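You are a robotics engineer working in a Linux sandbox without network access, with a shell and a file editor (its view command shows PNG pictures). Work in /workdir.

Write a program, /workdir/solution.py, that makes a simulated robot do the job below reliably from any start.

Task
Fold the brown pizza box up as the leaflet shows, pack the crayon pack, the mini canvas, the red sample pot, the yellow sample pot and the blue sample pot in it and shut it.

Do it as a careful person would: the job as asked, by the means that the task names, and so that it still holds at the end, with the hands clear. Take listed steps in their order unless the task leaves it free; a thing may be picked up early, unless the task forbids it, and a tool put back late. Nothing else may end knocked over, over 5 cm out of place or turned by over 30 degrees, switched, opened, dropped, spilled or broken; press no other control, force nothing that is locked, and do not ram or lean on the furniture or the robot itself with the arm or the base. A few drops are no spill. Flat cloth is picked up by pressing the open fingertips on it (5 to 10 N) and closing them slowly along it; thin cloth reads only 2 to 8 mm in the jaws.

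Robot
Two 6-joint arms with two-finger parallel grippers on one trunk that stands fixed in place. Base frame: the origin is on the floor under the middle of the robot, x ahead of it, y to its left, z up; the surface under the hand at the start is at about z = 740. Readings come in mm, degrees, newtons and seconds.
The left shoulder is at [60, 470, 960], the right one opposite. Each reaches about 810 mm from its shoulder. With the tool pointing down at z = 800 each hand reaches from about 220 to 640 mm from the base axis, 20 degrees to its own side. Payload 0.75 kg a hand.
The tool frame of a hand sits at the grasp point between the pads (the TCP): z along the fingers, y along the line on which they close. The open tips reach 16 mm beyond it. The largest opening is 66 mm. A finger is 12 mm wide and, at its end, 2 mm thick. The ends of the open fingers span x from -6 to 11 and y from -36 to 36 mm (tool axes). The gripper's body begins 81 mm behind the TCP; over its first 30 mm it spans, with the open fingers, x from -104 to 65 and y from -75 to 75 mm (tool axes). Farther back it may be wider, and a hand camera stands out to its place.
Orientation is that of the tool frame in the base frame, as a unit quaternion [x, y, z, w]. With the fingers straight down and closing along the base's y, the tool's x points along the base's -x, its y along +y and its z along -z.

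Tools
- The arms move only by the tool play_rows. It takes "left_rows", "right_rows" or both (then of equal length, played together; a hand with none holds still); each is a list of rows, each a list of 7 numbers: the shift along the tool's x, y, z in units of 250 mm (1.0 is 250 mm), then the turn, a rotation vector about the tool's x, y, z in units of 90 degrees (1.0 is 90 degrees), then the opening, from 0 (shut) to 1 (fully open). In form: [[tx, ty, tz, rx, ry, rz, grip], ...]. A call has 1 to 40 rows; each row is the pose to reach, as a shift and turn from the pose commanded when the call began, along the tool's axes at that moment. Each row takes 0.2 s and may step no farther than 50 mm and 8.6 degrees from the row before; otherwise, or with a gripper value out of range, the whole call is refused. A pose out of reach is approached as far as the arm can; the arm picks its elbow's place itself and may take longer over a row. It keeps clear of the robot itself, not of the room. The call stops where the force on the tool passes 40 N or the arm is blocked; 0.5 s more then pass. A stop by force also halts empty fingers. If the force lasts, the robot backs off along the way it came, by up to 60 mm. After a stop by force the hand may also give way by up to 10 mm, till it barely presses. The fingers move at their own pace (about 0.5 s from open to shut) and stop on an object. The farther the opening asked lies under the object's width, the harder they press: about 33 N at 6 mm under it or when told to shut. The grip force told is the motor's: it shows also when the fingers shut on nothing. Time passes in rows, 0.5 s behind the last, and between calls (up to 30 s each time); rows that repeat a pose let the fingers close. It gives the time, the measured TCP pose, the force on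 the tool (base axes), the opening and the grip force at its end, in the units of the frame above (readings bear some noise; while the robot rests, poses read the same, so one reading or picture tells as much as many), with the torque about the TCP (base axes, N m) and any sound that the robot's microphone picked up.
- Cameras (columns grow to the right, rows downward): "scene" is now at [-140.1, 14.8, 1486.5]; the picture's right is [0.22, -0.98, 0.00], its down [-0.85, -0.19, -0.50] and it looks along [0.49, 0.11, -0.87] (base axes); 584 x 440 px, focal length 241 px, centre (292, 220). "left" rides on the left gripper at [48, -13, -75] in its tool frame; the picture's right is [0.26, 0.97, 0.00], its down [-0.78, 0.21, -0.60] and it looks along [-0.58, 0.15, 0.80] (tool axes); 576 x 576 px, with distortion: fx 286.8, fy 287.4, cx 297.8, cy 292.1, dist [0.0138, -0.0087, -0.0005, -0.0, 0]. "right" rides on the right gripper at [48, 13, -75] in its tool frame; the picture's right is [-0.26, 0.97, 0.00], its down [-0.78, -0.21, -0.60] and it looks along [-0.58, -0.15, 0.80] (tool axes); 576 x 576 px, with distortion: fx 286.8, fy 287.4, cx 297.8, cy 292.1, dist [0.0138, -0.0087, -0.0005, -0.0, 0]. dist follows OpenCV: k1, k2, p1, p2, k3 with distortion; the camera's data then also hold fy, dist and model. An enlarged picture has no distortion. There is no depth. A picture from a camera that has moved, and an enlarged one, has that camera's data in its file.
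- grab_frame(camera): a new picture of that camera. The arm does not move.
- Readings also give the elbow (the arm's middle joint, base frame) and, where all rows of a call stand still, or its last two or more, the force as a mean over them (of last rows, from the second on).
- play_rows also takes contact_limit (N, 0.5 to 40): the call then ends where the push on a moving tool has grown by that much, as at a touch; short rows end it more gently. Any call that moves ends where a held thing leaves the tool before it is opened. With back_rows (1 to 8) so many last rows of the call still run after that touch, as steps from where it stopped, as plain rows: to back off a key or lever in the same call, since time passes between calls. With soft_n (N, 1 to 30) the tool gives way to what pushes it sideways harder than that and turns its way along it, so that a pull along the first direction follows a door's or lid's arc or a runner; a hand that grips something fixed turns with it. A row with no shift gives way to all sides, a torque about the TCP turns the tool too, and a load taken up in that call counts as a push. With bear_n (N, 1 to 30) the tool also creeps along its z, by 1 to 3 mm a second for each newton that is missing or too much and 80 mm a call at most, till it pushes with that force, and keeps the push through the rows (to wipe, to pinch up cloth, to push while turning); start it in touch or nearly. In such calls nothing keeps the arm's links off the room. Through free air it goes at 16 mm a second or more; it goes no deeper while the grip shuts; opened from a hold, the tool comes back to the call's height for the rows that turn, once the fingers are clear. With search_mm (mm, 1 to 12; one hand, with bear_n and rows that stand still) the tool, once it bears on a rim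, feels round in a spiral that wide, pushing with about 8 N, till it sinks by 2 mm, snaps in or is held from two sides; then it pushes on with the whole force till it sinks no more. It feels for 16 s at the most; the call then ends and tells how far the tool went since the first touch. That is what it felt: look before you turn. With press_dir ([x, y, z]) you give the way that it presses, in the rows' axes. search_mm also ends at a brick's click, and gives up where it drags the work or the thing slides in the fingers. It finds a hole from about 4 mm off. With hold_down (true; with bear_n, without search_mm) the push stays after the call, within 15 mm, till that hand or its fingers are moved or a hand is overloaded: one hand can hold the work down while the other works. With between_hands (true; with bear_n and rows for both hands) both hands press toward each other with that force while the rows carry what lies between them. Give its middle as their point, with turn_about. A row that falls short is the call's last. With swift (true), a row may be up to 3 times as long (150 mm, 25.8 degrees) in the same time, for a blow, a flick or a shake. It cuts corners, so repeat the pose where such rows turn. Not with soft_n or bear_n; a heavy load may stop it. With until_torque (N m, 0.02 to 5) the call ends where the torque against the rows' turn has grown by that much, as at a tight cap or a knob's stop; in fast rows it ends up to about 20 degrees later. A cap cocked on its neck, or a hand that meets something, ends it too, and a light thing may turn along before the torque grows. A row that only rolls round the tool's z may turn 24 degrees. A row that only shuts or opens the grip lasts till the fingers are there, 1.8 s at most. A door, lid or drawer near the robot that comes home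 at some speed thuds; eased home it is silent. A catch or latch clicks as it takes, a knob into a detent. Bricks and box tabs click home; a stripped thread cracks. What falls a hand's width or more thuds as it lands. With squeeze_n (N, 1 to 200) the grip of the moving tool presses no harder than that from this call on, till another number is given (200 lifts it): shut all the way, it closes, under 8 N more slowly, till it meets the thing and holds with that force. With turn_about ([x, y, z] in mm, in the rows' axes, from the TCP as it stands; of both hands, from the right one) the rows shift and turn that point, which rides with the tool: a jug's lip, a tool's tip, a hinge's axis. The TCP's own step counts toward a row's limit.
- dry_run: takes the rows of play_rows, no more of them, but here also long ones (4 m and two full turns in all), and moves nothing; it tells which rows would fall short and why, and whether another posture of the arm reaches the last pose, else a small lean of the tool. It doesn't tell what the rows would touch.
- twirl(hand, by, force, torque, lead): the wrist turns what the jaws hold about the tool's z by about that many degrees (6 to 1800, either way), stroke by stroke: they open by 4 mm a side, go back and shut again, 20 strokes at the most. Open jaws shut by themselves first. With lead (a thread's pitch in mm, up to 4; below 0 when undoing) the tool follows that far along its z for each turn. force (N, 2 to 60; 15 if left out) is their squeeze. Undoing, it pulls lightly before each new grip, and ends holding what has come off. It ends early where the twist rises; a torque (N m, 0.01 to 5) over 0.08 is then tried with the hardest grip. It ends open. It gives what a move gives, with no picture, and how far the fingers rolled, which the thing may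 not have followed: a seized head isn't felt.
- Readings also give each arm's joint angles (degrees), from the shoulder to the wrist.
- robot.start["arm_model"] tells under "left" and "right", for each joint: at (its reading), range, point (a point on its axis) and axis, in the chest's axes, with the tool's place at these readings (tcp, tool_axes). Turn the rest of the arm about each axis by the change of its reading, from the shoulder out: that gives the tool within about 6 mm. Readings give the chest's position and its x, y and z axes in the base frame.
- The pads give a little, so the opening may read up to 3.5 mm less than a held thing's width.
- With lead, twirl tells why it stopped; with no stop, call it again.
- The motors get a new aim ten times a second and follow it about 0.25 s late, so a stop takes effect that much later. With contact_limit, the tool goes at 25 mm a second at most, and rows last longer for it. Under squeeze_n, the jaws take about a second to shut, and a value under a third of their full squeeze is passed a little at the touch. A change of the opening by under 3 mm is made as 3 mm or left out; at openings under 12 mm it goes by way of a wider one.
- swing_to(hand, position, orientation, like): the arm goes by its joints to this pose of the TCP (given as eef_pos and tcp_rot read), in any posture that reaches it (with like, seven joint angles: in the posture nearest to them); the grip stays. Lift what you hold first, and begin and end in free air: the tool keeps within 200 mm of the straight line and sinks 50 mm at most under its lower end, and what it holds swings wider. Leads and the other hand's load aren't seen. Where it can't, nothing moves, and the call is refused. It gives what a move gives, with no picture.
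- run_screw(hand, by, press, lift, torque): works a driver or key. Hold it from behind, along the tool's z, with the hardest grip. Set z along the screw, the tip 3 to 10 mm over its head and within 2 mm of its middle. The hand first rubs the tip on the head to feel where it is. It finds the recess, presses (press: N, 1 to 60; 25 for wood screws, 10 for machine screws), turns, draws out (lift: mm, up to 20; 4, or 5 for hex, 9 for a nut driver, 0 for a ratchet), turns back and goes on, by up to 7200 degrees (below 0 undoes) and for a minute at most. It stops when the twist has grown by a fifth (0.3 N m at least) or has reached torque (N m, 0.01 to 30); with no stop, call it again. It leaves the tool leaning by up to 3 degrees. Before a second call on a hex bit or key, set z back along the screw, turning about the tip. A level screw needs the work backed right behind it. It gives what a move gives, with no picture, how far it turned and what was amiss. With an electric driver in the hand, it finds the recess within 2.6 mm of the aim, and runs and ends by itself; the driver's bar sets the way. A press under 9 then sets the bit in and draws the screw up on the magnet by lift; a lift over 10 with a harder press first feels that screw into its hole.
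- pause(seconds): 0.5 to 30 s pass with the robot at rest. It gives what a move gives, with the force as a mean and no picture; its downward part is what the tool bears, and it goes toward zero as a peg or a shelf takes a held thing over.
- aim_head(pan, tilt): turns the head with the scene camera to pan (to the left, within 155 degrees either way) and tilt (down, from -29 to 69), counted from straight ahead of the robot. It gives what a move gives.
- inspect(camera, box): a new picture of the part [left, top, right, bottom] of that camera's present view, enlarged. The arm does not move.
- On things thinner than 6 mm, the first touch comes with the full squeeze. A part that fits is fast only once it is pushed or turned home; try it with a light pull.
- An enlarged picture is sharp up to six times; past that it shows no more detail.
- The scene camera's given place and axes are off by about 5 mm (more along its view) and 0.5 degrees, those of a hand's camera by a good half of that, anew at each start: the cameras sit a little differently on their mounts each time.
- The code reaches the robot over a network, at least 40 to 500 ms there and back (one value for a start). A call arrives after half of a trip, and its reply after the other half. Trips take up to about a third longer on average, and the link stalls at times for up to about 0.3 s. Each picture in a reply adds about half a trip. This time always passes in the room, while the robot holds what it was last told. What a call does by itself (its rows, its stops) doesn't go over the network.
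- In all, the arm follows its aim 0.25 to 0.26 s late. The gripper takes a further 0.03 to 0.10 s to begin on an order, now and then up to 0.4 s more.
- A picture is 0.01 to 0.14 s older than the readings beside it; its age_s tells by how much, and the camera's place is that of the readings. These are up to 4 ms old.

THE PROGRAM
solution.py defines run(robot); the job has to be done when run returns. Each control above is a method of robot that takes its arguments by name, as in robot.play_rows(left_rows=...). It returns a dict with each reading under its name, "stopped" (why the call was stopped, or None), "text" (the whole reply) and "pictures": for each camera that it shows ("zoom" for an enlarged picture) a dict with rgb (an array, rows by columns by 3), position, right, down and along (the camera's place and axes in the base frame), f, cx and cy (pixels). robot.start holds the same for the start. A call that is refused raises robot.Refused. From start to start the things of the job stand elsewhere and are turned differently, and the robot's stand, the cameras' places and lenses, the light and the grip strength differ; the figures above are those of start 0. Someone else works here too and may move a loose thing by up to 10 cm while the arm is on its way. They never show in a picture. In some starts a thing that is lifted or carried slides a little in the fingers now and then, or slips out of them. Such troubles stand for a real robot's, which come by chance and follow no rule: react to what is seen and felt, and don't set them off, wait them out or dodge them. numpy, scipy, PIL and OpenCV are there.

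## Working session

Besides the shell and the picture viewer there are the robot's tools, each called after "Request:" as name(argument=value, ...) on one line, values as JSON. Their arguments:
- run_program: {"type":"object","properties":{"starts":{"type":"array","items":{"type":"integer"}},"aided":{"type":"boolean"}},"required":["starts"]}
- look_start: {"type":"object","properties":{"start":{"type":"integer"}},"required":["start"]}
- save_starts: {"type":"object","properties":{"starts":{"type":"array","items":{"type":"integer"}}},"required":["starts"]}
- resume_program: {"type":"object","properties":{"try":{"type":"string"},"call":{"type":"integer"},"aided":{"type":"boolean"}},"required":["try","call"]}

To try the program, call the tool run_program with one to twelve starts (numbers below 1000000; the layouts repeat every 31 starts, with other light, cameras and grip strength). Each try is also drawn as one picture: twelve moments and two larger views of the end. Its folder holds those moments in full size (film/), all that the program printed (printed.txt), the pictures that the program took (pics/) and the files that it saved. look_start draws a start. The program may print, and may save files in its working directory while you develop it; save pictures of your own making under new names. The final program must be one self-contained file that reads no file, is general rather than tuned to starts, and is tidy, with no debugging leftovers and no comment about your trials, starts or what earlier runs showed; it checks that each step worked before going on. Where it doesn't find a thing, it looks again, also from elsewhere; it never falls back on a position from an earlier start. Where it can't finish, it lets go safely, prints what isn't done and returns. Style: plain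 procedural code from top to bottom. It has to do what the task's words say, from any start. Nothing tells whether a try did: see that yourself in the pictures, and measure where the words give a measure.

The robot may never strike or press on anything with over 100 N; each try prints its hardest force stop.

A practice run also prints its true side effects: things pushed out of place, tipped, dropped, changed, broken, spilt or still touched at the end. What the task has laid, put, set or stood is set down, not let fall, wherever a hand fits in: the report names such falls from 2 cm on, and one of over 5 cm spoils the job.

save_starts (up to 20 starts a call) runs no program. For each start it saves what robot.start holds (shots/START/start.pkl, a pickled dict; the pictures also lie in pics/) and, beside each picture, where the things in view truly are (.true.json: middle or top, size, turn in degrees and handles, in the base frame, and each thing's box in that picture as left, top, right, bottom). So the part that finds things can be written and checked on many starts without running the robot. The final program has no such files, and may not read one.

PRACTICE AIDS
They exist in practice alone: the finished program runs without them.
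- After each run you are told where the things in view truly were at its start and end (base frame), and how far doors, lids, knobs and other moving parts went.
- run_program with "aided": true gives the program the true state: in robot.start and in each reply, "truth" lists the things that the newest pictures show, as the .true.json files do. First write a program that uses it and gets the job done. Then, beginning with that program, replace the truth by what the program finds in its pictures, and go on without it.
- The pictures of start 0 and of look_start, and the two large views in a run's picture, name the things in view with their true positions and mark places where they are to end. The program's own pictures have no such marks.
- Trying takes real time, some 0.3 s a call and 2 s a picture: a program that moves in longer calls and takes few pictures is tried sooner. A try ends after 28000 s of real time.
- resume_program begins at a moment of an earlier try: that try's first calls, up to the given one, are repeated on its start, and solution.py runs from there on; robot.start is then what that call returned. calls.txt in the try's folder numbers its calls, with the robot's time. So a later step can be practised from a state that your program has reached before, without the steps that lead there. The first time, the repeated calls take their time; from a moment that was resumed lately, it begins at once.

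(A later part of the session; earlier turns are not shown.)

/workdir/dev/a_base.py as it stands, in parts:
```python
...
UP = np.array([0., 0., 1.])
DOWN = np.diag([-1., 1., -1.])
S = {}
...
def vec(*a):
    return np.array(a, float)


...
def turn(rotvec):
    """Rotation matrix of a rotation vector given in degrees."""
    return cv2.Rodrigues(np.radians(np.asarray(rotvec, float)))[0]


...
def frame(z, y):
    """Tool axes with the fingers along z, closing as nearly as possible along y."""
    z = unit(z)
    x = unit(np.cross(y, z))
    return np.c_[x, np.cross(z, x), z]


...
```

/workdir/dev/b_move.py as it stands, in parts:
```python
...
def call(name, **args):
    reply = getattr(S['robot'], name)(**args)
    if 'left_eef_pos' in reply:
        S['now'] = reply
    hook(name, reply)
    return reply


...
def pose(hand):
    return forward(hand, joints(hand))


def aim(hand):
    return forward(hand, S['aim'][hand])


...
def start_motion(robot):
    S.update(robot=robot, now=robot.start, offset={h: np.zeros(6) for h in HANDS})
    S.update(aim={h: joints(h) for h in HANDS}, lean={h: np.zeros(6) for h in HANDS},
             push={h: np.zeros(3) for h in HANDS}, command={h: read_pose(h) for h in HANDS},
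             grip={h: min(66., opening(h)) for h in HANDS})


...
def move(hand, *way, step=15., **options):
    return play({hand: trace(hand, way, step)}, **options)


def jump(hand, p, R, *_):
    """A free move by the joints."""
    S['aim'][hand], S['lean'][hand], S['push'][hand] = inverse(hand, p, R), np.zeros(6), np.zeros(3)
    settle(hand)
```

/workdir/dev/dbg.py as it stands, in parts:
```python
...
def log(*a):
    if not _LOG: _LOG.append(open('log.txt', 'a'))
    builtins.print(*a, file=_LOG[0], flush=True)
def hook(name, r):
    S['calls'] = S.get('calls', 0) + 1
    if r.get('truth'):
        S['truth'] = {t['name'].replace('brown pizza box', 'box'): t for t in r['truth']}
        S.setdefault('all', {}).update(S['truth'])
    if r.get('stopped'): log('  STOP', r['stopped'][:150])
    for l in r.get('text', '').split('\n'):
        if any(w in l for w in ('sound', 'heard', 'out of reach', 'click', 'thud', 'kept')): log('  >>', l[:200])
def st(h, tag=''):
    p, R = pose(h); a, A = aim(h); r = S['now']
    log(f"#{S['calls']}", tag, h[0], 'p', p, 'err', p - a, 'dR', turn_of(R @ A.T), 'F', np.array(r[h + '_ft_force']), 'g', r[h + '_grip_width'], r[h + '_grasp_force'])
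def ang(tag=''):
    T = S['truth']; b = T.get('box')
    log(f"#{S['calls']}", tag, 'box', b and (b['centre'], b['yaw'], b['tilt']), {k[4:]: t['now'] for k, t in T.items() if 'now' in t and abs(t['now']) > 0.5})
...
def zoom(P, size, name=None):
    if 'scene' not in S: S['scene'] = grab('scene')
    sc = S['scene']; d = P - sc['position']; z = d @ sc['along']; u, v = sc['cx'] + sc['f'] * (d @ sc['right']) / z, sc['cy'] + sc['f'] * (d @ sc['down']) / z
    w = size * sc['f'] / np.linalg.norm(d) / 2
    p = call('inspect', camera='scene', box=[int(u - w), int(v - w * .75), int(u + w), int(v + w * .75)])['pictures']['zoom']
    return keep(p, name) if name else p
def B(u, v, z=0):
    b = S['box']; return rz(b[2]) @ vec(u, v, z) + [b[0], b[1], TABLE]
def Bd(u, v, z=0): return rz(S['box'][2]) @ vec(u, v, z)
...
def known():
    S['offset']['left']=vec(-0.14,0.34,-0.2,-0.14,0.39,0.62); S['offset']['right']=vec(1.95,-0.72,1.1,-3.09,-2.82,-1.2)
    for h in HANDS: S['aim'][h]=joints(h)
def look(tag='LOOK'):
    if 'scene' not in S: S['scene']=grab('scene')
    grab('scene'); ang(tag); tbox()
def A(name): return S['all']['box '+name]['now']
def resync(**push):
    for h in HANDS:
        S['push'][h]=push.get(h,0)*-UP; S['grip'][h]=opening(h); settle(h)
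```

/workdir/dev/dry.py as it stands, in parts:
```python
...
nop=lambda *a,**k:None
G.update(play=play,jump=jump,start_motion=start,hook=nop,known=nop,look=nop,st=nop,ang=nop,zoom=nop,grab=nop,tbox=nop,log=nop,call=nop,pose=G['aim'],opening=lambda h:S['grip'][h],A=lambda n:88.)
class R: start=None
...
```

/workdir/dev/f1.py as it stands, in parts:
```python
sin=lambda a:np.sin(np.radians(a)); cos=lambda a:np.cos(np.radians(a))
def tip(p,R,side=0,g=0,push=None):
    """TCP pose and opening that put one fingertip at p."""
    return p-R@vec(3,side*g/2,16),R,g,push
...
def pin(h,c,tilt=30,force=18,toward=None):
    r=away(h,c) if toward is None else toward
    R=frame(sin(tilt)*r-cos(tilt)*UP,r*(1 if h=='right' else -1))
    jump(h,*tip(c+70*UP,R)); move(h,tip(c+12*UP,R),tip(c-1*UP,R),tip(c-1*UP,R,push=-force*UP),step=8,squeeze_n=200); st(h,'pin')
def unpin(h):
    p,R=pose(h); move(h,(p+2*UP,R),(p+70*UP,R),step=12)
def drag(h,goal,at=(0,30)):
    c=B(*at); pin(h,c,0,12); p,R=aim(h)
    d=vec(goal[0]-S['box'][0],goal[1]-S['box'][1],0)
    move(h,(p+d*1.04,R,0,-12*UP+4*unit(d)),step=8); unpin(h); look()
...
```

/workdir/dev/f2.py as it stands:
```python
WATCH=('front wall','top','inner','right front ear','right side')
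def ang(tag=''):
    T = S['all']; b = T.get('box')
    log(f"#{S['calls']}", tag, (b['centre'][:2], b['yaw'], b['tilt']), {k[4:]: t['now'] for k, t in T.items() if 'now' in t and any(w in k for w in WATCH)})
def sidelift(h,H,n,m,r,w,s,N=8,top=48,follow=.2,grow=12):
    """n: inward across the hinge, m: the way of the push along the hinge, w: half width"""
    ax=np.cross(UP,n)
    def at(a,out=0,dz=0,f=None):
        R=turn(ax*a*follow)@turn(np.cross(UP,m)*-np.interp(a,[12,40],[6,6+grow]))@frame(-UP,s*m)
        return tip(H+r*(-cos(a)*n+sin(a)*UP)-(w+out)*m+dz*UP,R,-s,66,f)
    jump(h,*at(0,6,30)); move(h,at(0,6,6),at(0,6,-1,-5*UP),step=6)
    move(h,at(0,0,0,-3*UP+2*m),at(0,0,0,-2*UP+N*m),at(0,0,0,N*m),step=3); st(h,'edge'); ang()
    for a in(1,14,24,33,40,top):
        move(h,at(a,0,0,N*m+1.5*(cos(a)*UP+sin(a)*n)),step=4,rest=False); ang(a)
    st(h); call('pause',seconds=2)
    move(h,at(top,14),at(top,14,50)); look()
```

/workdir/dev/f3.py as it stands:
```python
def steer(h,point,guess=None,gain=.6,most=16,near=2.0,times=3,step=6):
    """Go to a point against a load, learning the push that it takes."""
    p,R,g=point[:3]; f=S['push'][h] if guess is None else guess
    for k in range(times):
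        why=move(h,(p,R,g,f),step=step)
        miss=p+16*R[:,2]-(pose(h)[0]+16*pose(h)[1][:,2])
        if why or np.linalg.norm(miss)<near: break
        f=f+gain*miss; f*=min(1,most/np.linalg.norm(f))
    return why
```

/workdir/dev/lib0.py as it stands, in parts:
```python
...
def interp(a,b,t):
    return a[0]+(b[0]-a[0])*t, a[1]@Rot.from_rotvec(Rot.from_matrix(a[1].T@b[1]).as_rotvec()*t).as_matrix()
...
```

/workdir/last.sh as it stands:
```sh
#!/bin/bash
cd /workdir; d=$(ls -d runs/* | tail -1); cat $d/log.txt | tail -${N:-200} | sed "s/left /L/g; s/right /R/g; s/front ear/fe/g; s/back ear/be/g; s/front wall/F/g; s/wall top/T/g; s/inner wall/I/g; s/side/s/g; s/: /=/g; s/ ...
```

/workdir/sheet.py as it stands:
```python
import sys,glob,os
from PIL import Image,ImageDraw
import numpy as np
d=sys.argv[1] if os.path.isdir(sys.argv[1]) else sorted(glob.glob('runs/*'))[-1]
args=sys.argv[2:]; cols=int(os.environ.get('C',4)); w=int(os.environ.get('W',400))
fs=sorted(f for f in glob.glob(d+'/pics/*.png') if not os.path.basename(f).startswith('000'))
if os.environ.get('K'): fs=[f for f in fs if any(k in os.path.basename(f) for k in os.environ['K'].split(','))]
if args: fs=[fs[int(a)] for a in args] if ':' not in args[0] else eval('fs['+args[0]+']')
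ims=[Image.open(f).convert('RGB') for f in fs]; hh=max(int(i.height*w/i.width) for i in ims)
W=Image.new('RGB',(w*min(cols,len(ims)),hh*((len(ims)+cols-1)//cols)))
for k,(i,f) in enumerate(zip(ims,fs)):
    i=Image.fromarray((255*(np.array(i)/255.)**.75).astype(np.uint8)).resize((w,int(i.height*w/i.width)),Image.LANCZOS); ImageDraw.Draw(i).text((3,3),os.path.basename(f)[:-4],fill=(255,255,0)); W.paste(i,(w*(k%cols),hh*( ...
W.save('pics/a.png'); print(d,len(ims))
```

Request:
resume_program(try="runs/044_start1", call=328, aided=true)

```text
start 1: the program ran to its end; ended at 665 s after 16 calls; force stops 0; side effects: none; picture: runs/045_start1/film.png
truly, at the start (base frame, mm): brown pizza box middle [380.0, 59.0, 741.0], turned -8.0 degrees; crayon pack middle [418.0, -220.0, 748.0], turned -6.0 degrees; brown pizza box inside top [380.0, 60.0, 742.0], turned -8.0 degrees; mini canvas middle [317.0, -277.0, 748.0], turned -21.0 degrees; red sample pot middle [566.0, -125.0, 749.0], turned -114.0 degrees; yellow sample pot middle [537.0, -236.0, 749.0], turned -144.0 degrees; blue sample pot middle [608.0, -263.0, 749.0], turned -45.0 degrees; brown pizza box front wall middle [362.0, -61.0, 741.0], turned to -0.0 degrees (shut 90.0, open 0.0); brown pizza box left side middle [264.0, 76.0, 741.0], turned to -0.0 degrees (shut 90.0, open 0.0); brown pizza box wall top middle [358.0, -89.0, 741.0], turned to -0.0 degrees (shut 90.0, open 0.0); brown pizza box left front ear middle [246.0, -44.0, 741.0], turned to -0.0 degrees (shut 90.0, open 0.0); brown pizza box right side middle [495.0, 42.0, 741.0], turned to 0.0 degrees (shut 90.0, open 0.0); brown pizza box inner wall middle [354.0, -116.0, 741.0], turned to -0.0 degrees (shut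 90.0, open 0.0); brown pizza box back wall middle [397.0, 178.0, 741.0], turned to -0.0 degrees (shut 90.0, open 0.0); brown pizza box right front ear middle [477.0, -78.0, 741.0], turned to -0.0 degrees (shut 90.0, open 0.0); brown pizza box left back ear middle [282.0, 195.0, 741.0], turned to 0.0 degrees (shut 90.0, open 0.0)
truly, at the end (base frame, mm): brown pizza box middle [379.0, 95.0, 741.0], turned -8.0 degrees; crayon pack middle [418.0, -220.0, 748.0], turned -6.0 degrees; brown pizza box inside top [380.0, 96.0, 742.0], turned -8.0 degrees; mini canvas middle [317.0, -277.0, 748.0], turned -21.0 degrees; brown pizza box wall top middle [366.0, 3.0, 793.0], turned to 91.0 degrees (shut 90.0, open 0.0); brown pizza box inner wall middle [366.0, 6.0, 767.0], turned to 88.2 degrees (shut 90.0, open 0.0); brown pizza box front wall middle [365.0, 1.0, 767.0], turned to 89.5 degrees (shut 90.0, open 0.0); brown pizza box right back ear middle [456.0, 177.0, 767.0], turned to 89.3 degrees (shut 90.0, open 0.0); brown pizza box left back ear middle [330.0, 197.0, 767.0], turned to 87.7 degrees (shut 90.0, open 0.0); brown pizza box right front ear middle [427.0, -6.0, 767.0], turned to 89.6 degrees (shut 90.0, open 0.0); brown pizza box back wall middle [397.0, 214.0, 741.0], turned to 0.3 degrees (shut 90.0, open 0.0); brown pizza box right side middle [470.0, 82.0, 767.0], turned to 89.3 degrees (shut 90.0, open 0.0); brown pizza box left side middle [289.0, 108.0, 767.0], turned to 89.3 degrees (shut 90.0, open 0.0); brown pizza box lid middle [414.0, 330.0, 741.0], turned to -0.4 degrees (shut 90.0, open 0.0); brown pizza box right lid wing middle [522.0, 318.0, 741.0], turned to 0.1 degrees (shut 90.0, open 0.0); brown pizza box left lid wing middle [308.0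, 350.0, 741.0], turned to 0.2 degrees (shut 90.0, open 0.0)
truly, parts that move: brown pizza box front wall turns from 90 (shut) to 0 (open) degrees: -0 at the start, -0 to 90.6 on the way, 89.5 at the end; brown pizza box left side turns from 90 (shut) to 0 (open) degrees: -0 at the start, -0 to 90.3 on the way, 89.3 at the end; brown pizza box wall top turns from 90 (shut) to 0 (open) degrees: -0 at the start, -0 to 102.5 on the way, 91 at the end; brown pizza box left front ear turns from 90 (shut) to 0 (open) degrees: -0 at the start, -0 to -0 on the way, -0 at the end; brown pizza box right side turns from 90 (shut) to 0 (open) degrees: 0 at the start, 0 to 90.5 on the way, 89.3 at the end; brown pizza box inner wall turns from 90 (shut) to 0 (open) degrees: -0 at the start, -0 to 106.2 on the way, 88.2 at the end; brown pizza box back wall turns from 90 (shut) to 0 (open) degrees: -0 at the start, -0 to 0.5 on the way, 0.3 at the end; brown pizza box right front ear turns from 90 (shut) to 0 (open) degrees: -0 at the start, -0 to 92.5 on the way, 89.6 at the end
```

```bash
cd /workdir && K=zoom C=2 W=500 ./last.sh | cut -c1-400
```

```text
#5 LOOK ([379, 95.0], -8, 0) {T=83.8, I=95.4, F=89.5, Rfe=89.6, Rs=89, Ls=89.8}
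 >> heard=click, click
#8 5 ([379, 95.0], -8, 0) {T=88.7, I=90.5, F=89.5, Rfe=89.6, Rs=89.2, Ls=89.2}
#8 r p [366.7 6.3 810.3] err [-0. -1.5 0.8] dR [-0.3 0.1 0.1] F [-1.6 -3.2 1.4] g 0.0 24.3
["Rjoints allow a turn about the tools z of=[190, -150.0]", heard=click, click] [stopped, text, time_s, "Rjoints allow a turn about the tools z of", chest position, chest axes, head pan, tilt, heard, truth, pictures]
#9 10 ([379, 95.0], -8, 0) {T=88.7, I=90.5, F=89.9, Rfe=90, Rs=89.2, Ls=89.2}
#9 r p [366.9 6.6 810.3] err [ 0.2 -1.2 0.8] dR [-0.3 0.1 0.1] F [-5.6 -7.9 6.5] g 0.0 23.7
["Rjoints allow a turn about the tools z of=[190, -150.0]"] 
#10 15 ([379, 95.0], -8, 0) {T=88.8, I=90.4, F=90.4, Rfe=90.6, Rs=89.2, Ls=89.2}
#10 r p [367.1 6.9 810.4] err [ 0.3 -0.9 0.9] dR [-0.3 0.1 0.1] F [-4.6 -7.2 13.3] g 0.0 23.6
["Rjoints allow a turn about the tools z of=[190, -150.0]"] 
#11 20 ([379, 95.0], -8, 0) {T=88.9, I=90.3, F=90.5, Rfe=90.7, Rs=89.2, Ls=89.2}
#11 r p [367.3 7.2 810.4] err [ 0.5 -0.6 0.9] dR [-0.3 0.1 0.1] F [-4.7 -6.9 18.5] g 0.0 24.2
["Rjoints allow a turn about the tools z of=[190, -150.0]"] 
#12 25 ([379, 95.0], -8, 0) {T=89.8, I=89.4, F=90.6, Rfe=90.8, Rs=89.2, Ls=89.2}
#12 r p [367.6 7.1 810.9] err [ 0.9 -0.7 1.4] dR [-0.2 -0.1 0.1] F [ 2.4 2.3 30.2] g 0.0 24.2
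["Rjoints allow a turn about the tools z of=[190, -150.0]"] 
#13 30 ([379, 95.0], -8, 0) {T=90.2, I=89, F=90.5, Rfe=90.7, Rs=89.3, Ls=89.3}
#13 r p [367.9 6.9 810.9] err [ 1.2 -0.9 1.4] dR [-0.2 -0.2 0. ] F [-0.8 -1.4 30.5] g 0.0 23.7
["Rjoints allow a turn about the tools z of=[190, -150.0]"] 
#15 LOOK ([379, 95.0], -8, 0) {T=91, I=88.2, F=89.5, Rfe=89.6, Rs=89.3, Ls=89.3}
#17 LOOK ([379, 95.0], -8, 0) {T=91, I=88.2, F=89.5, Rfe=89.6, Rs=89.3, Ls=89.3}
344 664.5 s grab_frame
```

```bash
cd /workdir && cat >> dev/f3.py <<'E'
def raise_flap(h,H,n,L,s,skew_dir,skew,top,lean=5.5,N=9,name=None):
    ax=np.cross(UP,n); R0=frame(-UP*cos(skew)+skew_dir*sin(skew),s*n)
    def at(x,z,f=None,t=lean): return tip(H+x*n+z*UP,turn(ax*-t)@R0,-s,66,f)
    def arc(a,r,f=None): return at(-r*cos(a),r*sin(a),f,max(0,lean-.5*a) if a>99 else lean-.0*a)
    for k in range(4):
        jump(h,*at(-L-7,35)); move(h,at(-L-7,8),at(-L-7,-1,-5*UP),step=6)
        move(h,at(-L,0,-3*UP+2*n),at(-L,0,-2*UP+N*n),at(-L,0,N*n),step=3); st(h,'edge')
        move(h,*[arc(a,L,N*(cos(a)*n-sin(a)*UP)*np.interp(a,[16,45],[1,.5])+1.5*UP) for a in(2,8,16,30,45)],step=4); ang('lift')
        if A(name)>25: break
        move(h,at(-L-12,40)); look()
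    r=L-14
    move(h,at(-20,r,None,2),at(0,r,None,0),at(r*.5,r*.85,None,0),at(-r*cos(top),r*sin(top)+1,-3*UP*(top>120),0),step=7); call('pause',seconds=2); ang('over'); st(h)
    move(h,at(r*.5,r*.85,None,0),at(-25,r+2,None,0),at(-28,80,None,0),step=10); look()
E
cat > dev/e13.py <<'E'
WATCH=('lid','back wall')
def run(robot):
    start_motion(robot); hook('',robot.start); known(); resync(); look()
    jump('left',vec(400,330,900),DOWN)
    drag('right',B(0,-122),at=(0,-20)); unpin('right')
    pin('right',B(0,168),force=22,tilt=30); look()
    h='left'
    raise_flap(h,B(-87.5,250),Bd(1,0),44,-1,Bd(0,-1),5,125,name='left lid wing')
    raise_flap(h,B(87.5,250),Bd(-1,0),44,1,Bd(0,-1),15,125,name='right lid wing')
    raise_flap(h,B(0,328.8),Bd(0,-1),44.4,-1,Bd(1,0),0,125,name='lid flap')
    zoom(B(0,200),450)
E
./mk.sh dev/a_base.py dev/b_move.py dev/dbg.py dev/f1.py dev/f2.py dev/f3.py dev/e13.py; sed -i 's/G.update(play=play,/G.update(resync=nop,play=play,/' dev/dry.py; python3 dev/dry.py 362 -26 -8
```

```text
tight right 3.1 41.3 [62. 67. 42.  0. 41. 90.]
dry ok
```

Request:
resume_program(try="runs/045_start1", call=344, aided=true)

```text
start 1: the program crashed; ended at 668 s after 5 calls; force stops 0; side effects: none; picture: runs/046_start1/film.png
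truly, at the start (base frame, mm): brown pizza box middle [380.0, 59.0, 741.0], turned -8.0 degrees; crayon pack middle [418.0, -220.0, 748.0], turned -6.0 degrees; brown pizza box inside top [380.0, 60.0, 742.0], turned -8.0 degrees; mini canvas middle [317.0, -277.0, 748.0], turned -21.0 degrees; red sample pot middle [566.0, -125.0, 749.0], turned -114.0 degrees; yellow sample pot middle [537.0, -236.0, 749.0], turned -144.0 degrees; blue sample pot middle [608.0, -263.0, 749.0], turned -45.0 degrees; brown pizza box front wall middle [362.0, -61.0, 741.0], turned to -0.0 degrees (shut 90.0, open 0.0); brown pizza box left side middle [264.0, 76.0, 741.0], turned to -0.0 degrees (shut 90.0, open 0.0); brown pizza box wall top middle [358.0, -89.0, 741.0], turned to -0.0 degrees (shut 90.0, open 0.0); brown pizza box left front ear middle [246.0, -44.0, 741.0], turned to -0.0 degrees (shut 90.0, open 0.0); brown pizza box right side middle [495.0, 42.0, 741.0], turned to 0.0 degrees (shut 90.0, open 0.0); brown pizza box inner wall middle [354.0, -116.0, 741.0], turned to -0.0 degrees (shut 90.0, open 0.0); brown pizza box back wall middle [397.0, 178.0, 741.0], turned to -0.0 degrees (shut 90.0, open 0.0); brown pizza box right front ear middle [477.0, -78.0, 741.0], turned to -0.0 degrees (shut 90.0, open 0.0); brown pizza box left back ear middle [282.0, 195.0, 741.0], turned to 0.0 degrees (shut 90.0, open 0.0)
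truly, at the end (base frame, mm): brown pizza box middle [379.0, 95.0, 741.0], turned -8.0 degrees; crayon pack middle [418.0, -220.0, 748.0], turned -6.0 degrees; brown pizza box inside top [380.0, 96.0, 742.0], turned -8.0 degrees; mini canvas middle [317.0, -277.0, 748.0], turned -21.0 degrees; brown pizza box wall top middle [366.0, 3.0, 793.0], turned to 91.0 degrees (shut 90.0, open 0.0); brown pizza box inner wall middle [366.0, 6.0, 767.0], turned to 88.2 degrees (shut 90.0, open 0.0); brown pizza box front wall middle [365.0, 1.0, 767.0], turned to 89.5 degrees (shut 90.0, open 0.0); brown pizza box right front ear middle [427.0, -6.0, 767.0], turned to 89.6 degrees (shut 90.0, open 0.0); brown pizza box right side middle [470.0, 82.0, 767.0], turned to 89.3 degrees (shut 90.0, open 0.0); brown pizza box left side middle [289.0, 108.0, 767.0], turned to 89.3 degrees (shut 90.0, open 0.0); brown pizza box lid middle [414.0, 330.0, 741.0], turned to -0.4 degrees (shut 90.0, open 0.0); brown pizza box left lid wing middle [308.0, 350.0, 741.0], turned to 0.2 degrees (shut 90.0, open 0.0); brown pizza box back wall middle [397.0, 214.0, 741.0], turned to 0.3 degrees (shut 90.0, open 0.0); brown pizza box lid flap middle [431.0, 442.0, 741.0], turned to 0.0 degrees (shut 90.0, open 0.0); brown pizza box left back ear middle [330.0, 197.0, 767.0], turned to 87.7 degrees (shut 90.0, open 0.0); brown pizza box right lid wing middle [522.0, 318.0, 741.0], turned to 0.1 degrees (shut 90.0, open 0.0)
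truly, parts that move: brown pizza box front wall turns from 90 (shut) to 0 (open) degrees: -0 at the start, -0 to 90.6 on the way, 89.5 at the end; brown pizza box left side turns from 90 (shut) to 0 (open) degrees: -0 at the start, -0 to 89.8 on the way, 89.3 at the end; brown pizza box wall top turns from 90 (shut) to 0 (open) degrees: -0 at the start, -0 to 91 on the way, 91 at the end; brown pizza box left front ear turns from 90 (shut) to 0 (open) degrees: -0 at the start, -0 to -0 on the way, -0 at the end; brown pizza box right side turns from 90 (shut) to 0 (open) degrees: 0 at the start, 0 to 89.3 on the way, 89.3 at the end; brown pizza box inner wall turns from 90 (shut) to 0 (open) degrees: -0 at the start, -0 to 95.4 on the way, 88.2 at the end; brown pizza box back wall turns from 90 (shut) to 0 (open) degrees: -0 at the start, -0 to 0.4 on the way, 0.3 at the end; brown pizza box right front ear turns from 90 (shut) to 0 (open) degrees: -0 at the start, -0 to 90.8 on the way, 89.6 at the end
Traceback (most recent call last):
  File "solution.py", line 406, in run
    drag('right',B(0,-122),at=(0,-20)); unpin('right')
    ~~~~^^^^^^^^^^^^^^^^^^^^^^^^^^^^^^
  File "solution.py", line 328, in drag
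    c=B(*at); pin(h,c,0,12); p,R=aim(h)
              ~~~^^^^^^^^^^
  File "solution.py", line 324, in pin
    jump(h,*tip(c+70*UP,R)); move(h,tip(c+12*UP,R),tip(c-1*UP,R),tip(c-1*UP,R,push=-force*UP),step=8,squeeze_n=200); st(h,'pin')
    ~~~~^^^^^^^^^^^^^^^^^^^
  File "solution.py", line 266, in jump
    settle(hand)
    ~~~~~~^^^^^^
  File "solution.py", line 253, in settle
    place, axes = command_for(hand, q, S['lean'][hand], S['push'][hand])
                  ~~~~~~~~~~~^^^^^^^^^^^^^^^^^^^^^^^^^^^^^^^^^^^^^^^^^^^
  File "solution.py", line 178, in command_for
    middle, half = friction_band(hand, q)
                   ~~~~~~~~~~~~~^^^^^^^^^
  File "solution.py", line 126, in friction_band
    points, axes, p, R = chain(hand, q)
                         ~~~~~^^^^^^^^^
  File "solution.py", line 84, in chain
    R1 = rz(s * q[0])
                ~^^^
TypeError: 'NoneType' object is not subscriptable
```

```bash
cd /workdir && K=zoom C=1 W=700 ./last.sh | cut -c1-400
```

```text
#5 LOOK ([379, 95.0], -8, 0) {back wall=0.3}
    R1 = rz(s * q[0])
                ~^^^
TypeError: 'NoneType' object is not subscriptable
349 667.9 s swing_to
```

```bash
cd /workdir && sed -i "s/drag('right',B(0,-122),at=(0,-20)); unpin('right')/jump('right',vec(380,-200,900),DOWN); drag('left',B(0,-122),at=(0,130)); jump('left',vec(400,330,900),DOWN)/" dev/e13.py && ./mk.sh dev/a_base.py dev/b_move.py dev/dbg.py dev/f1.py dev/f2.py dev/f3.py dev/e13.py; python3 dev/dry.py 362 -26 -8
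```

```text
tight right 3.1 41.3 [62. 67. 42.  0. 41. 90.]
dry ok
```

Request:
resume_program(try="runs/045_start1", call=344, aided=true)

```text
start 1: the program ran to its end; ended at 797 s after 72 calls; force stops 0; side effects: kit box lid is still touched; picture: runs/047_start1/film.png
truly, at the start (base frame, mm): brown pizza box middle [380.0, 59.0, 741.0], turned -8.0 degrees; crayon pack middle [418.0, -220.0, 748.0], turned -6.0 degrees; brown pizza box inside top [380.0, 60.0, 742.0], turned -8.0 degrees; mini canvas middle [317.0, -277.0, 748.0], turned -21.0 degrees; red sample pot middle [566.0, -125.0, 749.0], turned -114.0 degrees; yellow sample pot middle [537.0, -236.0, 749.0], turned -144.0 degrees; blue sample pot middle [608.0, -263.0, 749.0], turned -45.0 degrees; brown pizza box front wall middle [362.0, -61.0, 741.0], turned to -0.0 degrees (shut 90.0, open 0.0); brown pizza box left side middle [264.0, 76.0, 741.0], turned to -0.0 degrees (shut 90.0, open 0.0); brown pizza box wall top middle [358.0, -89.0, 741.0], turned to -0.0 degrees (shut 90.0, open 0.0); brown pizza box left front ear middle [246.0, -44.0, 741.0], turned to -0.0 degrees (shut 90.0, open 0.0); brown pizza box right side middle [495.0, 42.0, 741.0], turned to 0.0 degrees (shut 90.0, open 0.0); brown pizza box inner wall middle [354.0, -116.0, 741.0], turned to -0.0 degrees (shut 90.0, open 0.0); brown pizza box back wall middle [397.0, 178.0, 741.0], turned to -0.0 degrees (shut 90.0, open 0.0); brown pizza box right front ear middle [477.0, -78.0, 741.0], turned to -0.0 degrees (shut 90.0, open 0.0); brown pizza box left back ear middle [282.0, 195.0, 741.0], turned to 0.0 degrees (shut 90.0, open 0.0)
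truly, at the end (base frame, mm): brown pizza box middle [359.0, -27.0, 741.0], turned -11.0 degrees; crayon pack middle [418.0, -220.0, 748.0], turned -6.0 degrees; brown pizza box inside top [360.0, -26.0, 742.0], turned -11.0 degrees; mini canvas middle [317.0, -277.0, 748.0], turned -21.0 degrees; red sample pot middle [566.0, -125.0, 749.0], turned -114.0 degrees; yellow sample pot middle [537.0, -236.0, 749.0], turned -144.0 degrees; blue sample pot middle [608.0, -263.0, 749.0], turned -45.0 degrees; brown pizza box back wall middle [383.0, 91.0, 741.0], turned to -0.1 degrees (shut 90.0, open 0.0); brown pizza box lid flap middle [427.0, 304.0, 761.0], turned to 65.0 degrees (shut 90.0, open 0.0); brown pizza box lid middle [407.0, 206.0, 741.0], turned to 0.2 degrees (shut 90.0, open 0.0); brown pizza box right back ear middle [440.0, 51.0, 767.0], turned to 89.0 degrees (shut 90.0, open 0.0); brown pizza box left back ear middle [316.0, 77.0, 767.0], turned to 87.4 degrees (shut 90.0, open 0.0); brown pizza box right lid wing middle [502.0, 190.0, 760.0], turned to 63.6 degrees (shut 90.0, open 0.0); brown pizza box left lid wing middle [301.0, 231.0, 741.0], turned to 0.5 degrees (shut 90.0, open 0.0); brown pizza box right side middle [449.0, -46.0, 767.0], turned to 89.3 degrees (shut 90.0, open 0.0); brown pizza box left side middle [270.0, -9.0, 767.0], turned to 89.3 degrees (shut 90.0, open 0.0)
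truly, parts that move: brown pizza box front wall turns from 90 (shut) to 0 (open) degrees: -0 at the start, -0 to 89.5 on the way, 89.5 at the end; brown pizza box left side turns from 90 (shut) to 0 (open) degrees: -0 at the start, -0 to 89.3 on the way, 89.3 at the end; brown pizza box wall top turns from 90 (shut) to 0 (open) degrees: -0 at the start, -0 to 91 on the way, 91 at the end; brown pizza box left front ear turns from 90 (shut) to 0 (open) degrees: -0 at the start, -0 to -0 on the way, -0 at the end; brown pizza box right side turns from 90 (shut) to 0 (open) degrees: 0 at the start, 0 to 89.3 on the way, 89.3 at the end; brown pizza box inner wall turns from 90 (shut) to 0 (open) degrees: -0 at the start, -0 to 88.2 on the way, 88.2 at the end; brown pizza box back wall turns from 90 (shut) to 0 (open) degrees: -0 at the start, -0.1 to 0.3 on the way, -0.1 at the end; brown pizza box right front ear turns from 90 (shut) to 0 (open) degrees: -0 at the start, -0 to 89.6 on the way, 89.6 at the end
```

```bash
cd /workdir && K=zoom C=1 W=700 ./last.sh | cut -c1-400
```

```text
#5 LOOK ([379, 95.0], -8, 0) {back wall=0.3}
#9 pin l p [398.6 226.6 755.2] err [-0.2 0.4 0.2] dR [-0.1 0.1 0. ] F [-3. 1.3 16.8] g 0.0 25.9
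#12 LOOK ([359, -28.0], -11, 0) {back wall=-0, lid=0, Llid wing=0.3, lid flap=0, Rlid wing=0.3}
 >> Rhand out of reach, approached as far as the arm can=row 14 (row 14=joint 2 at its end (1 is at the shoulder); short by 9.0 mm and 1.0 degrees)
#15 pin r p [391.8 128.3 756.5] err [ 1.9 -0.1 3.7] dR [ 0.7 -0.4 -0.2] F [-2.1 -4.6 29. ] g 0.0 24.0
#16 LOOK ([360, -27.0], -11, 0) {back wall=-0.1, lid=0.2, Llid wing=0.3, lid flap=0, Rlid wing=0.3}
#19 edge l p [311.6 243. 757.9] err [ 1.4 1.2 -0.9] dR [0.2 0.2 0.2] F [-7.7 2.9 0.3] g 66.0 1.0
#20 lift ([359, -27.0], -12, 0) {back wall=-0.1, lid=0.1, Llid wing=0.8, lid flap=0, Rlid wing=0.4}
#22 LOOK ([359, -27.0], -12, 0) {back wall=-0.1, lid=0.1, Llid wing=0.8, lid flap=0, Rlid wing=0.4}
#25 edge l p [319.1 240.6 761.5] err [ 8.8 -1.2 2.7] dR [-0.7 -0.9 0.4] F [ 0.5 -1. -3.1] g 65.7 0.0
#26 lift ([359, -27.0], -12, 0) {back wall=-0.1, lid=0.1, Llid wing=0.3, lid flap=0, Rlid wing=0.4}
#28 LOOK ([359, -27.0], -12, 0) {back wall=-0.1, lid=0.1, Llid wing=0.3, lid flap=0, Rlid wing=0.4}
#31 edge l p [320.5 239.3 761.6] err [10.2 -2.5 2.9] dR [-0.9 -1.2 0.4] F [ 1.9 -1.8 -1.5] g 65.7 0.0
#32 lift ([359, -27.0], -12, 0) {back wall=-0.1, lid=0.1, Llid wing=0.3, lid flap=0, Rlid wing=0.4}
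#34 LOOK ([359, -27.0], -12, 0) {back wall=-0.1, lid=0.1, Llid wing=0.3, lid flap=0, Rlid wing=0.4}
#37 edge l p [312.1 241.1 758. ] err [ 1.9 -0.7 -0.8] dR [-0. 0.1 -0.3] F [-7. 1.4 -0.2] g 66.0 1.2
#38 lift ([359, -28.0], -12, 0) {back wall=-0.1, lid=0.1, Llid wing=0.4, lid flap=0, Rlid wing=0.4}
#40 LOOK ([359, -28.0], -12, 0) {back wall=-0.1, lid=0.1, Llid wing=0.4, lid flap=0, Rlid wing=0.4}
#42 over ([359, -28.0], -12, 0) {back wall=-0.1, lid=0.1, Llid wing=0.4, lid flap=0, Rlid wing=0.4}
#42 l p [370.7 230.7 779.8] err [-1.2 0.9 -1.4] dR [ 0.3 0.5 -0.2] F [ 0.8 -0.4 -0.4] g 65.7 0.0
#44 LOOK ([359, -28.0], -12, 0) {back wall=-0.1, lid=0.1, Llid wing=0.4, lid flap=0, Rlid wing=0.4}
#47 edge l p [509.1 202.8 756.9] err [-1.2 0.2 -0.9] dR [0. 0.1 0. ] F [ 5.6 0.6 -0.9] g 66.0 1.4
#48 lift ([360, -27.0], -11, 0) {back wall=-0.1, lid=0.2, Llid wing=0.4, lid flap=0, Rlid wing=42.6}
#50 over ([360, -27.0], -11, 0) {back wall=-0.1, lid=0.2, Llid wing=0.4, lid flap=0, Rlid wing=114.7}
#50 l p [451.4 215.2 783.5] err [ 2.5 -0.5 3.3] dR [-0.4 -0.9 0. ] F [ 1.2 -0.2 2.5] g 65.7 0.9
#52 LOOK ([360, -27.0], -11, 0) {back wall=-0.1, lid=0.2, Llid wing=0.4, lid flap=0, Rlid wing=63.6}
#55 edge l p [426.2 297. 760. ] err [ -2. -11. 0.9] dR [-0.5 -0.2 -0.6] F [ 0.8 -0.2 -1.4] g 65.7 0.0
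#56 lift ([360, -27.0], -11, 0) {back wall=-0.1, lid=0.2, Llid wing=0.4, lid flap=0, Rlid wing=63.6}
#58 LOOK ([360, -27.0], -11, 0) {back wall=-0.1, lid=0.2, Llid wing=0.4, lid flap=0, Rlid wing=63.6}
#61 edge l p [426.4 307.1 758.8] err [-1.8 -0.9 -0.3] dR [ 0.2 0.6 -0.2] F [-0.6 10. -0.3] g 66.0 1.3
#62 lift ([359, -27.0], -11, 0) {back wall=-0.1, lid=0.2, Llid wing=0.5, lid flap=12, Rlid wing=63.6}
#64 LOOK ([359, -27.0], -11, 0) {back wall=-0.1, lid=0.2, Llid wing=0.5, lid flap=12, Rlid wing=63.6}
#67 edge l p [427.3 305.8 760.2] err [-0.8 -2.2 1.1] dR [-0. 0.2 -0.2] F [-0.5 7.3 1.5] g 66.0 0.9
#68 lift ([359, -27.0], -11, 0) {back wall=-0.1, lid=0.2, Llid wing=0.5, lid flap=49.2, Rlid wing=63.6}
#70 over ([359, -27.0], -11, 0) {back wall=-0.1, lid=0.2, Llid wing=0.5, lid flap=117, Rlid wing=63.6}
#70 l p [416.9 249.2 780.5] err [ 0.9 3.5 -1.4] dR [0.4 0.1 0.1] F [-0.8 2.9 0.1] g 66.0 0.9
#72 LOOK ([359, -27.0], -11, 0) {back wall=-0.1, lid=0.2, Llid wing=0.5, lid flap=65, Rlid wing=63.6}
runs/047_start1 1
416 797.3 s inspect
```

```bash
cd /workdir; for d in runs/0{24,25,26,27,28,29,30,31,32,33,34,35,36,37}_start1; do grep -H -B2 "^LIFT" $d/log.txt | grep -v "^--" | sed 's/_start1\/log.txt//; s/runs\///; s/  */ /g; s/p \[[^]]*\]//; s/dR \[[^]]*\]//' | cut -c1-110; done | awk '/edge/{e=$0} /LIFT/{print $0, "||", substr(e,10,70)}' | head -80
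```

```text
(no output)
```

```bash
cd /workdir && grep -l LIFT runs/*/log.txt runs/*/printed.txt; grep -h -B3 LIFT runs/*/log.txt | sed 's/  */ /g; s/ p \[[^]]*\]//; s/dR \[[^]]*\]//' | grep "edge\|LIFT" | cut -c1-120 | paste - - | cut -c1-200 | head -60
```

```text
runs/019_start1/log.txt
#10 edge l err [ 1.7 0.9 -0.3]  F [-12.4 4.6 7.4] g 66.0 2.3	LIFT box left side lean 4 N 11 skew 10 follow 0 down 2 [1.0, 1.0, 1.0, 1.0]
#18 edge l err [1.4 0.9 0.3]  F [-10. 7.2 5.8] g 66.0 1.8	LIFT box left side lean 4 N 11 skew 10 follow 0.5 down 2 [7.7, 15.4, 27.2, 7.5]
#27 edge l err [ 2.4 1.3 -1.2]  F [-9.7 2.7 7.5] g 66.0 0.4	LIFT box left side lean 4 N 11 skew 0 follow 0 down 2 [17.6, 25.5, 38.0, 13.9]
#36 edge l err [ 1. -0.1 -0.9]  F [-6.6 2.1 0.8] g 66.0 0.9	LIFT box left side lean 4 N 7 skew 0 follow 0.5 down 2 [17.1, 27.0, 39.6, 15.3]
#45 edge l err [4.6 2.4 0.6]  F [-10.2 8. 1.6] g 66.0 1.6	LIFT box left side lean 4 N 14 skew 10 follow 0 down 2 [18.3, 26.3, 40.5, 15.7]
#54 edge l err [-1.6 -0.6 0.4]  F [16.2 -4.1 4. ] g 66.0 0.1	LIFT box right side lean 4 N 11 skew 20 follow 0 down 2 [3.2, 9.9, 16.9, 1.0]
#62 edge l err [-0.2 0.4 -0. ]  F [10. -0.7 2.5] g 66.0 0.2	LIFT box right side lean 4 N 11 skew 20 follow 0.5 down 2 [7.1, 11.0, 21.8, 4.2]
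#71 edge l err [-1.2 -0.7 0.9]  F [6.9 1.2 1.6] g 66.0 0.4	LIFT box right side lean 12 N 11 skew 25 follow 0 down 2 [12.4, 17.4, 25.5, 6.5]
```

```bash
cd /workdir && cat > dev/e14.py <<'E'
WATCH=('lid','back wall')
def trial(h,H,n,L,s,name,lean,skew,N,down,step,close,top=13):
    ax=np.cross(UP,n); R=turn(ax*-lean)@frame(-UP*cos(skew)+Bd(0,-1)*sin(skew),s*n)
    def at(x,z,f=None,g=66): return tip(H+x*n+z*UP,R,-s,g,f)
    def arc(a,f=None): return at(-L*cos(a),L*sin(a),f)
    def err():
        e=pose(h)[0]+16*pose(h)[1][:,2]-aim(h)[0]-16*aim(h)[1][:,2]; return np.r_[e@n,e[2]]
    move(h,at(-L-7,15),at(-L-7,5),at(-L-7,-1,-max(down,4)*UP),step=10); e0=err()
    move(h,at(-L,0,-down*UP+2*n),at(-L,0,-down*UP+N*n),step=3); e1=err(); F=np.array(S['now'][h+'_ft_force'])
    way=[at(-L,0,N*n)] if close else []
    move(h,*way,*[arc(a,N*(cos(a)*n-sin(a)*UP)+1.5*UP) for a in(2,top)],step=step); e2=err(); a=A(name)
    log('LIFT',name,lean,skew,N,down,step,close,'|',a,'|',e0,e1,np.r_[F@n,F[2]],e2)
    move(h,at(-L-10,13),step=15,rest=False)
def run(robot):
    start_motion(robot); hook('',robot.start); known(); resync(right=22); look()
    h='left'; rng=np.random.default_rng(1); c=lambda *a:a[rng.integers(len(a))]
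    jump(h,*tip(B(-140,250,80),frame(-UP,-Bd(1,0)),1,66))
    for k in range(70):
        trial(h,B(-87.5,rng.uniform(215,285)),Bd(1,0),44,-1,'left lid wing',c(3,5.5,8,12),c(0,12,25),c(6,9,13),c(2,5),c(2,8),c(0,1))
        if k%10==9: look()
        if A('left lid wing')>1.5 and 0: break
E
./mk.sh dev/a_base.py dev/b_move.py dev/dbg.py dev/f1.py dev/f2.py dev/f3.py dev/e14.py
```

```text
(no output)
```

Request:
resume_program(try="runs/047_start1", call=416, aided=true)

```text
start 1: the program ran to its end; ended at 1332 s after 310 calls; force stops 9, the hardest at 50 N; side effects: kit box lid is still touched; picture: runs/048_start1/film.png
truly, at the start (base frame, mm): brown pizza box middle [380.0, 59.0, 741.0], turned -8.0 degrees; crayon pack middle [418.0, -220.0, 748.0], turned -6.0 degrees; brown pizza box inside top [380.0, 60.0, 742.0], turned -8.0 degrees; mini canvas middle [317.0, -277.0, 748.0], turned -21.0 degrees; red sample pot middle [566.0, -125.0, 749.0], turned -114.0 degrees; yellow sample pot middle [537.0, -236.0, 749.0], turned -144.0 degrees; blue sample pot middle [608.0, -263.0, 749.0], turned -45.0 degrees; brown pizza box front wall middle [362.0, -61.0, 741.0], turned to -0.0 degrees (shut 90.0, open 0.0); brown pizza box left side middle [264.0, 76.0, 741.0], turned to -0.0 degrees (shut 90.0, open 0.0); brown pizza box wall top middle [358.0, -89.0, 741.0], turned to -0.0 degrees (shut 90.0, open 0.0); brown pizza box left front ear middle [246.0, -44.0, 741.0], turned to -0.0 degrees (shut 90.0, open 0.0); brown pizza box right side middle [495.0, 42.0, 741.0], turned to 0.0 degrees (shut 90.0, open 0.0); brown pizza box inner wall middle [354.0, -116.0, 741.0], turned to -0.0 degrees (shut 90.0, open 0.0);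 brown pizza box back wall middle [397.0, 178.0, 741.0], turned to -0.0 degrees (shut 90.0, open 0.0); brown pizza box right front ear middle [477.0, -78.0, 741.0], turned to -0.0 degrees (shut 90.0, open 0.0); brown pizza box left back ear middle [282.0, 195.0, 741.0], turned to 0.0 degrees (shut 90.0, open 0.0)
truly, at the end (base frame, mm): brown pizza box middle [334.0, -23.0, 741.0], turned -26.0 degrees; crayon pack middle [418.0, -220.0, 748.0], turned -6.0 degrees; brown pizza box inside top [335.0, -22.0, 742.0], turned -26.0 degrees; mini canvas middle [317.0, -277.0, 748.0], turned -21.0 degrees; red sample pot middle [566.0, -125.0, 749.0], turned -114.0 degrees; yellow sample pot middle [537.0, -236.0, 749.0], turned -144.0 degrees; blue sample pot middle [608.0, -263.0, 749.0], turned -45.0 degrees; brown pizza box back wall middle [388.0, 85.0, 741.0], turned to -0.1 degrees (shut 90.0, open 0.0); brown pizza box left lid wing middle [345.0, 241.0, 743.0], turned to 6.9 degrees (shut 90.0, open 0.0); brown pizza box lid middle [440.0, 190.0, 741.0], turned to 0.2 degrees (shut 90.0, open 0.0); brown pizza box right back ear middle [433.0, 32.0, 767.0], turned to 88.5 degrees (shut 90.0, open 0.0); brown pizza box left back ear middle [319.0, 89.0, 767.0], turned to 87.0 degrees (shut 90.0, open 0.0); brown pizza box right lid wing middle [529.0, 150.0, 760.0], turned to 63.0 degrees (shut 90.0, open 0.0); brown pizza box lid flap middle [485.0, 280.0, 761.0], turned to 63.9 degrees (shut 90.0, open 0.0); brown pizza box right side middle [416.0, -64.0, 767.0], turned to 89.2 degrees (shut 90.0, open 0.0); brown pizza box left side middle [253.0, 17.0, 767.0], turned to 89.2 degrees (shut 90.0, open 0.0)
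truly, parts that move: brown pizza box front wall turns from 90 (shut) to 0 (open) degrees: -0 at the start, -0 to 89.5 on the way, 89.5 at the end; brown pizza box left side turns from 90 (shut) to 0 (open) degrees: -0 at the start, -0 to 89.3 on the way, 89.2 at the end; brown pizza box wall top turns from 90 (shut) to 0 (open) degrees: -0 at the start, -0 to 91 on the way, 91 at the end; brown pizza box left front ear turns from 90 (shut) to 0 (open) degrees: -0 at the start, -0 to -0 on the way, -0 at the end; brown pizza box right side turns from 90 (shut) to 0 (open) degrees: 0 at the start, 0 to 89.3 on the way, 89.2 at the end; brown pizza box inner wall turns from 90 (shut) to 0 (open) degrees: -0 at the start, -0 to 88.2 on the way, 88.2 at the end; brown pizza box back wall turns from 90 (shut) to 0 (open) degrees: -0 at the start, -0.1 to 0.3 on the way, -0.1 at the end; brown pizza box right front ear turns from 90 (shut) to 0 (open) degrees: -0 at the start, -0 to 89.6 on the way, 89.6 at the end
```

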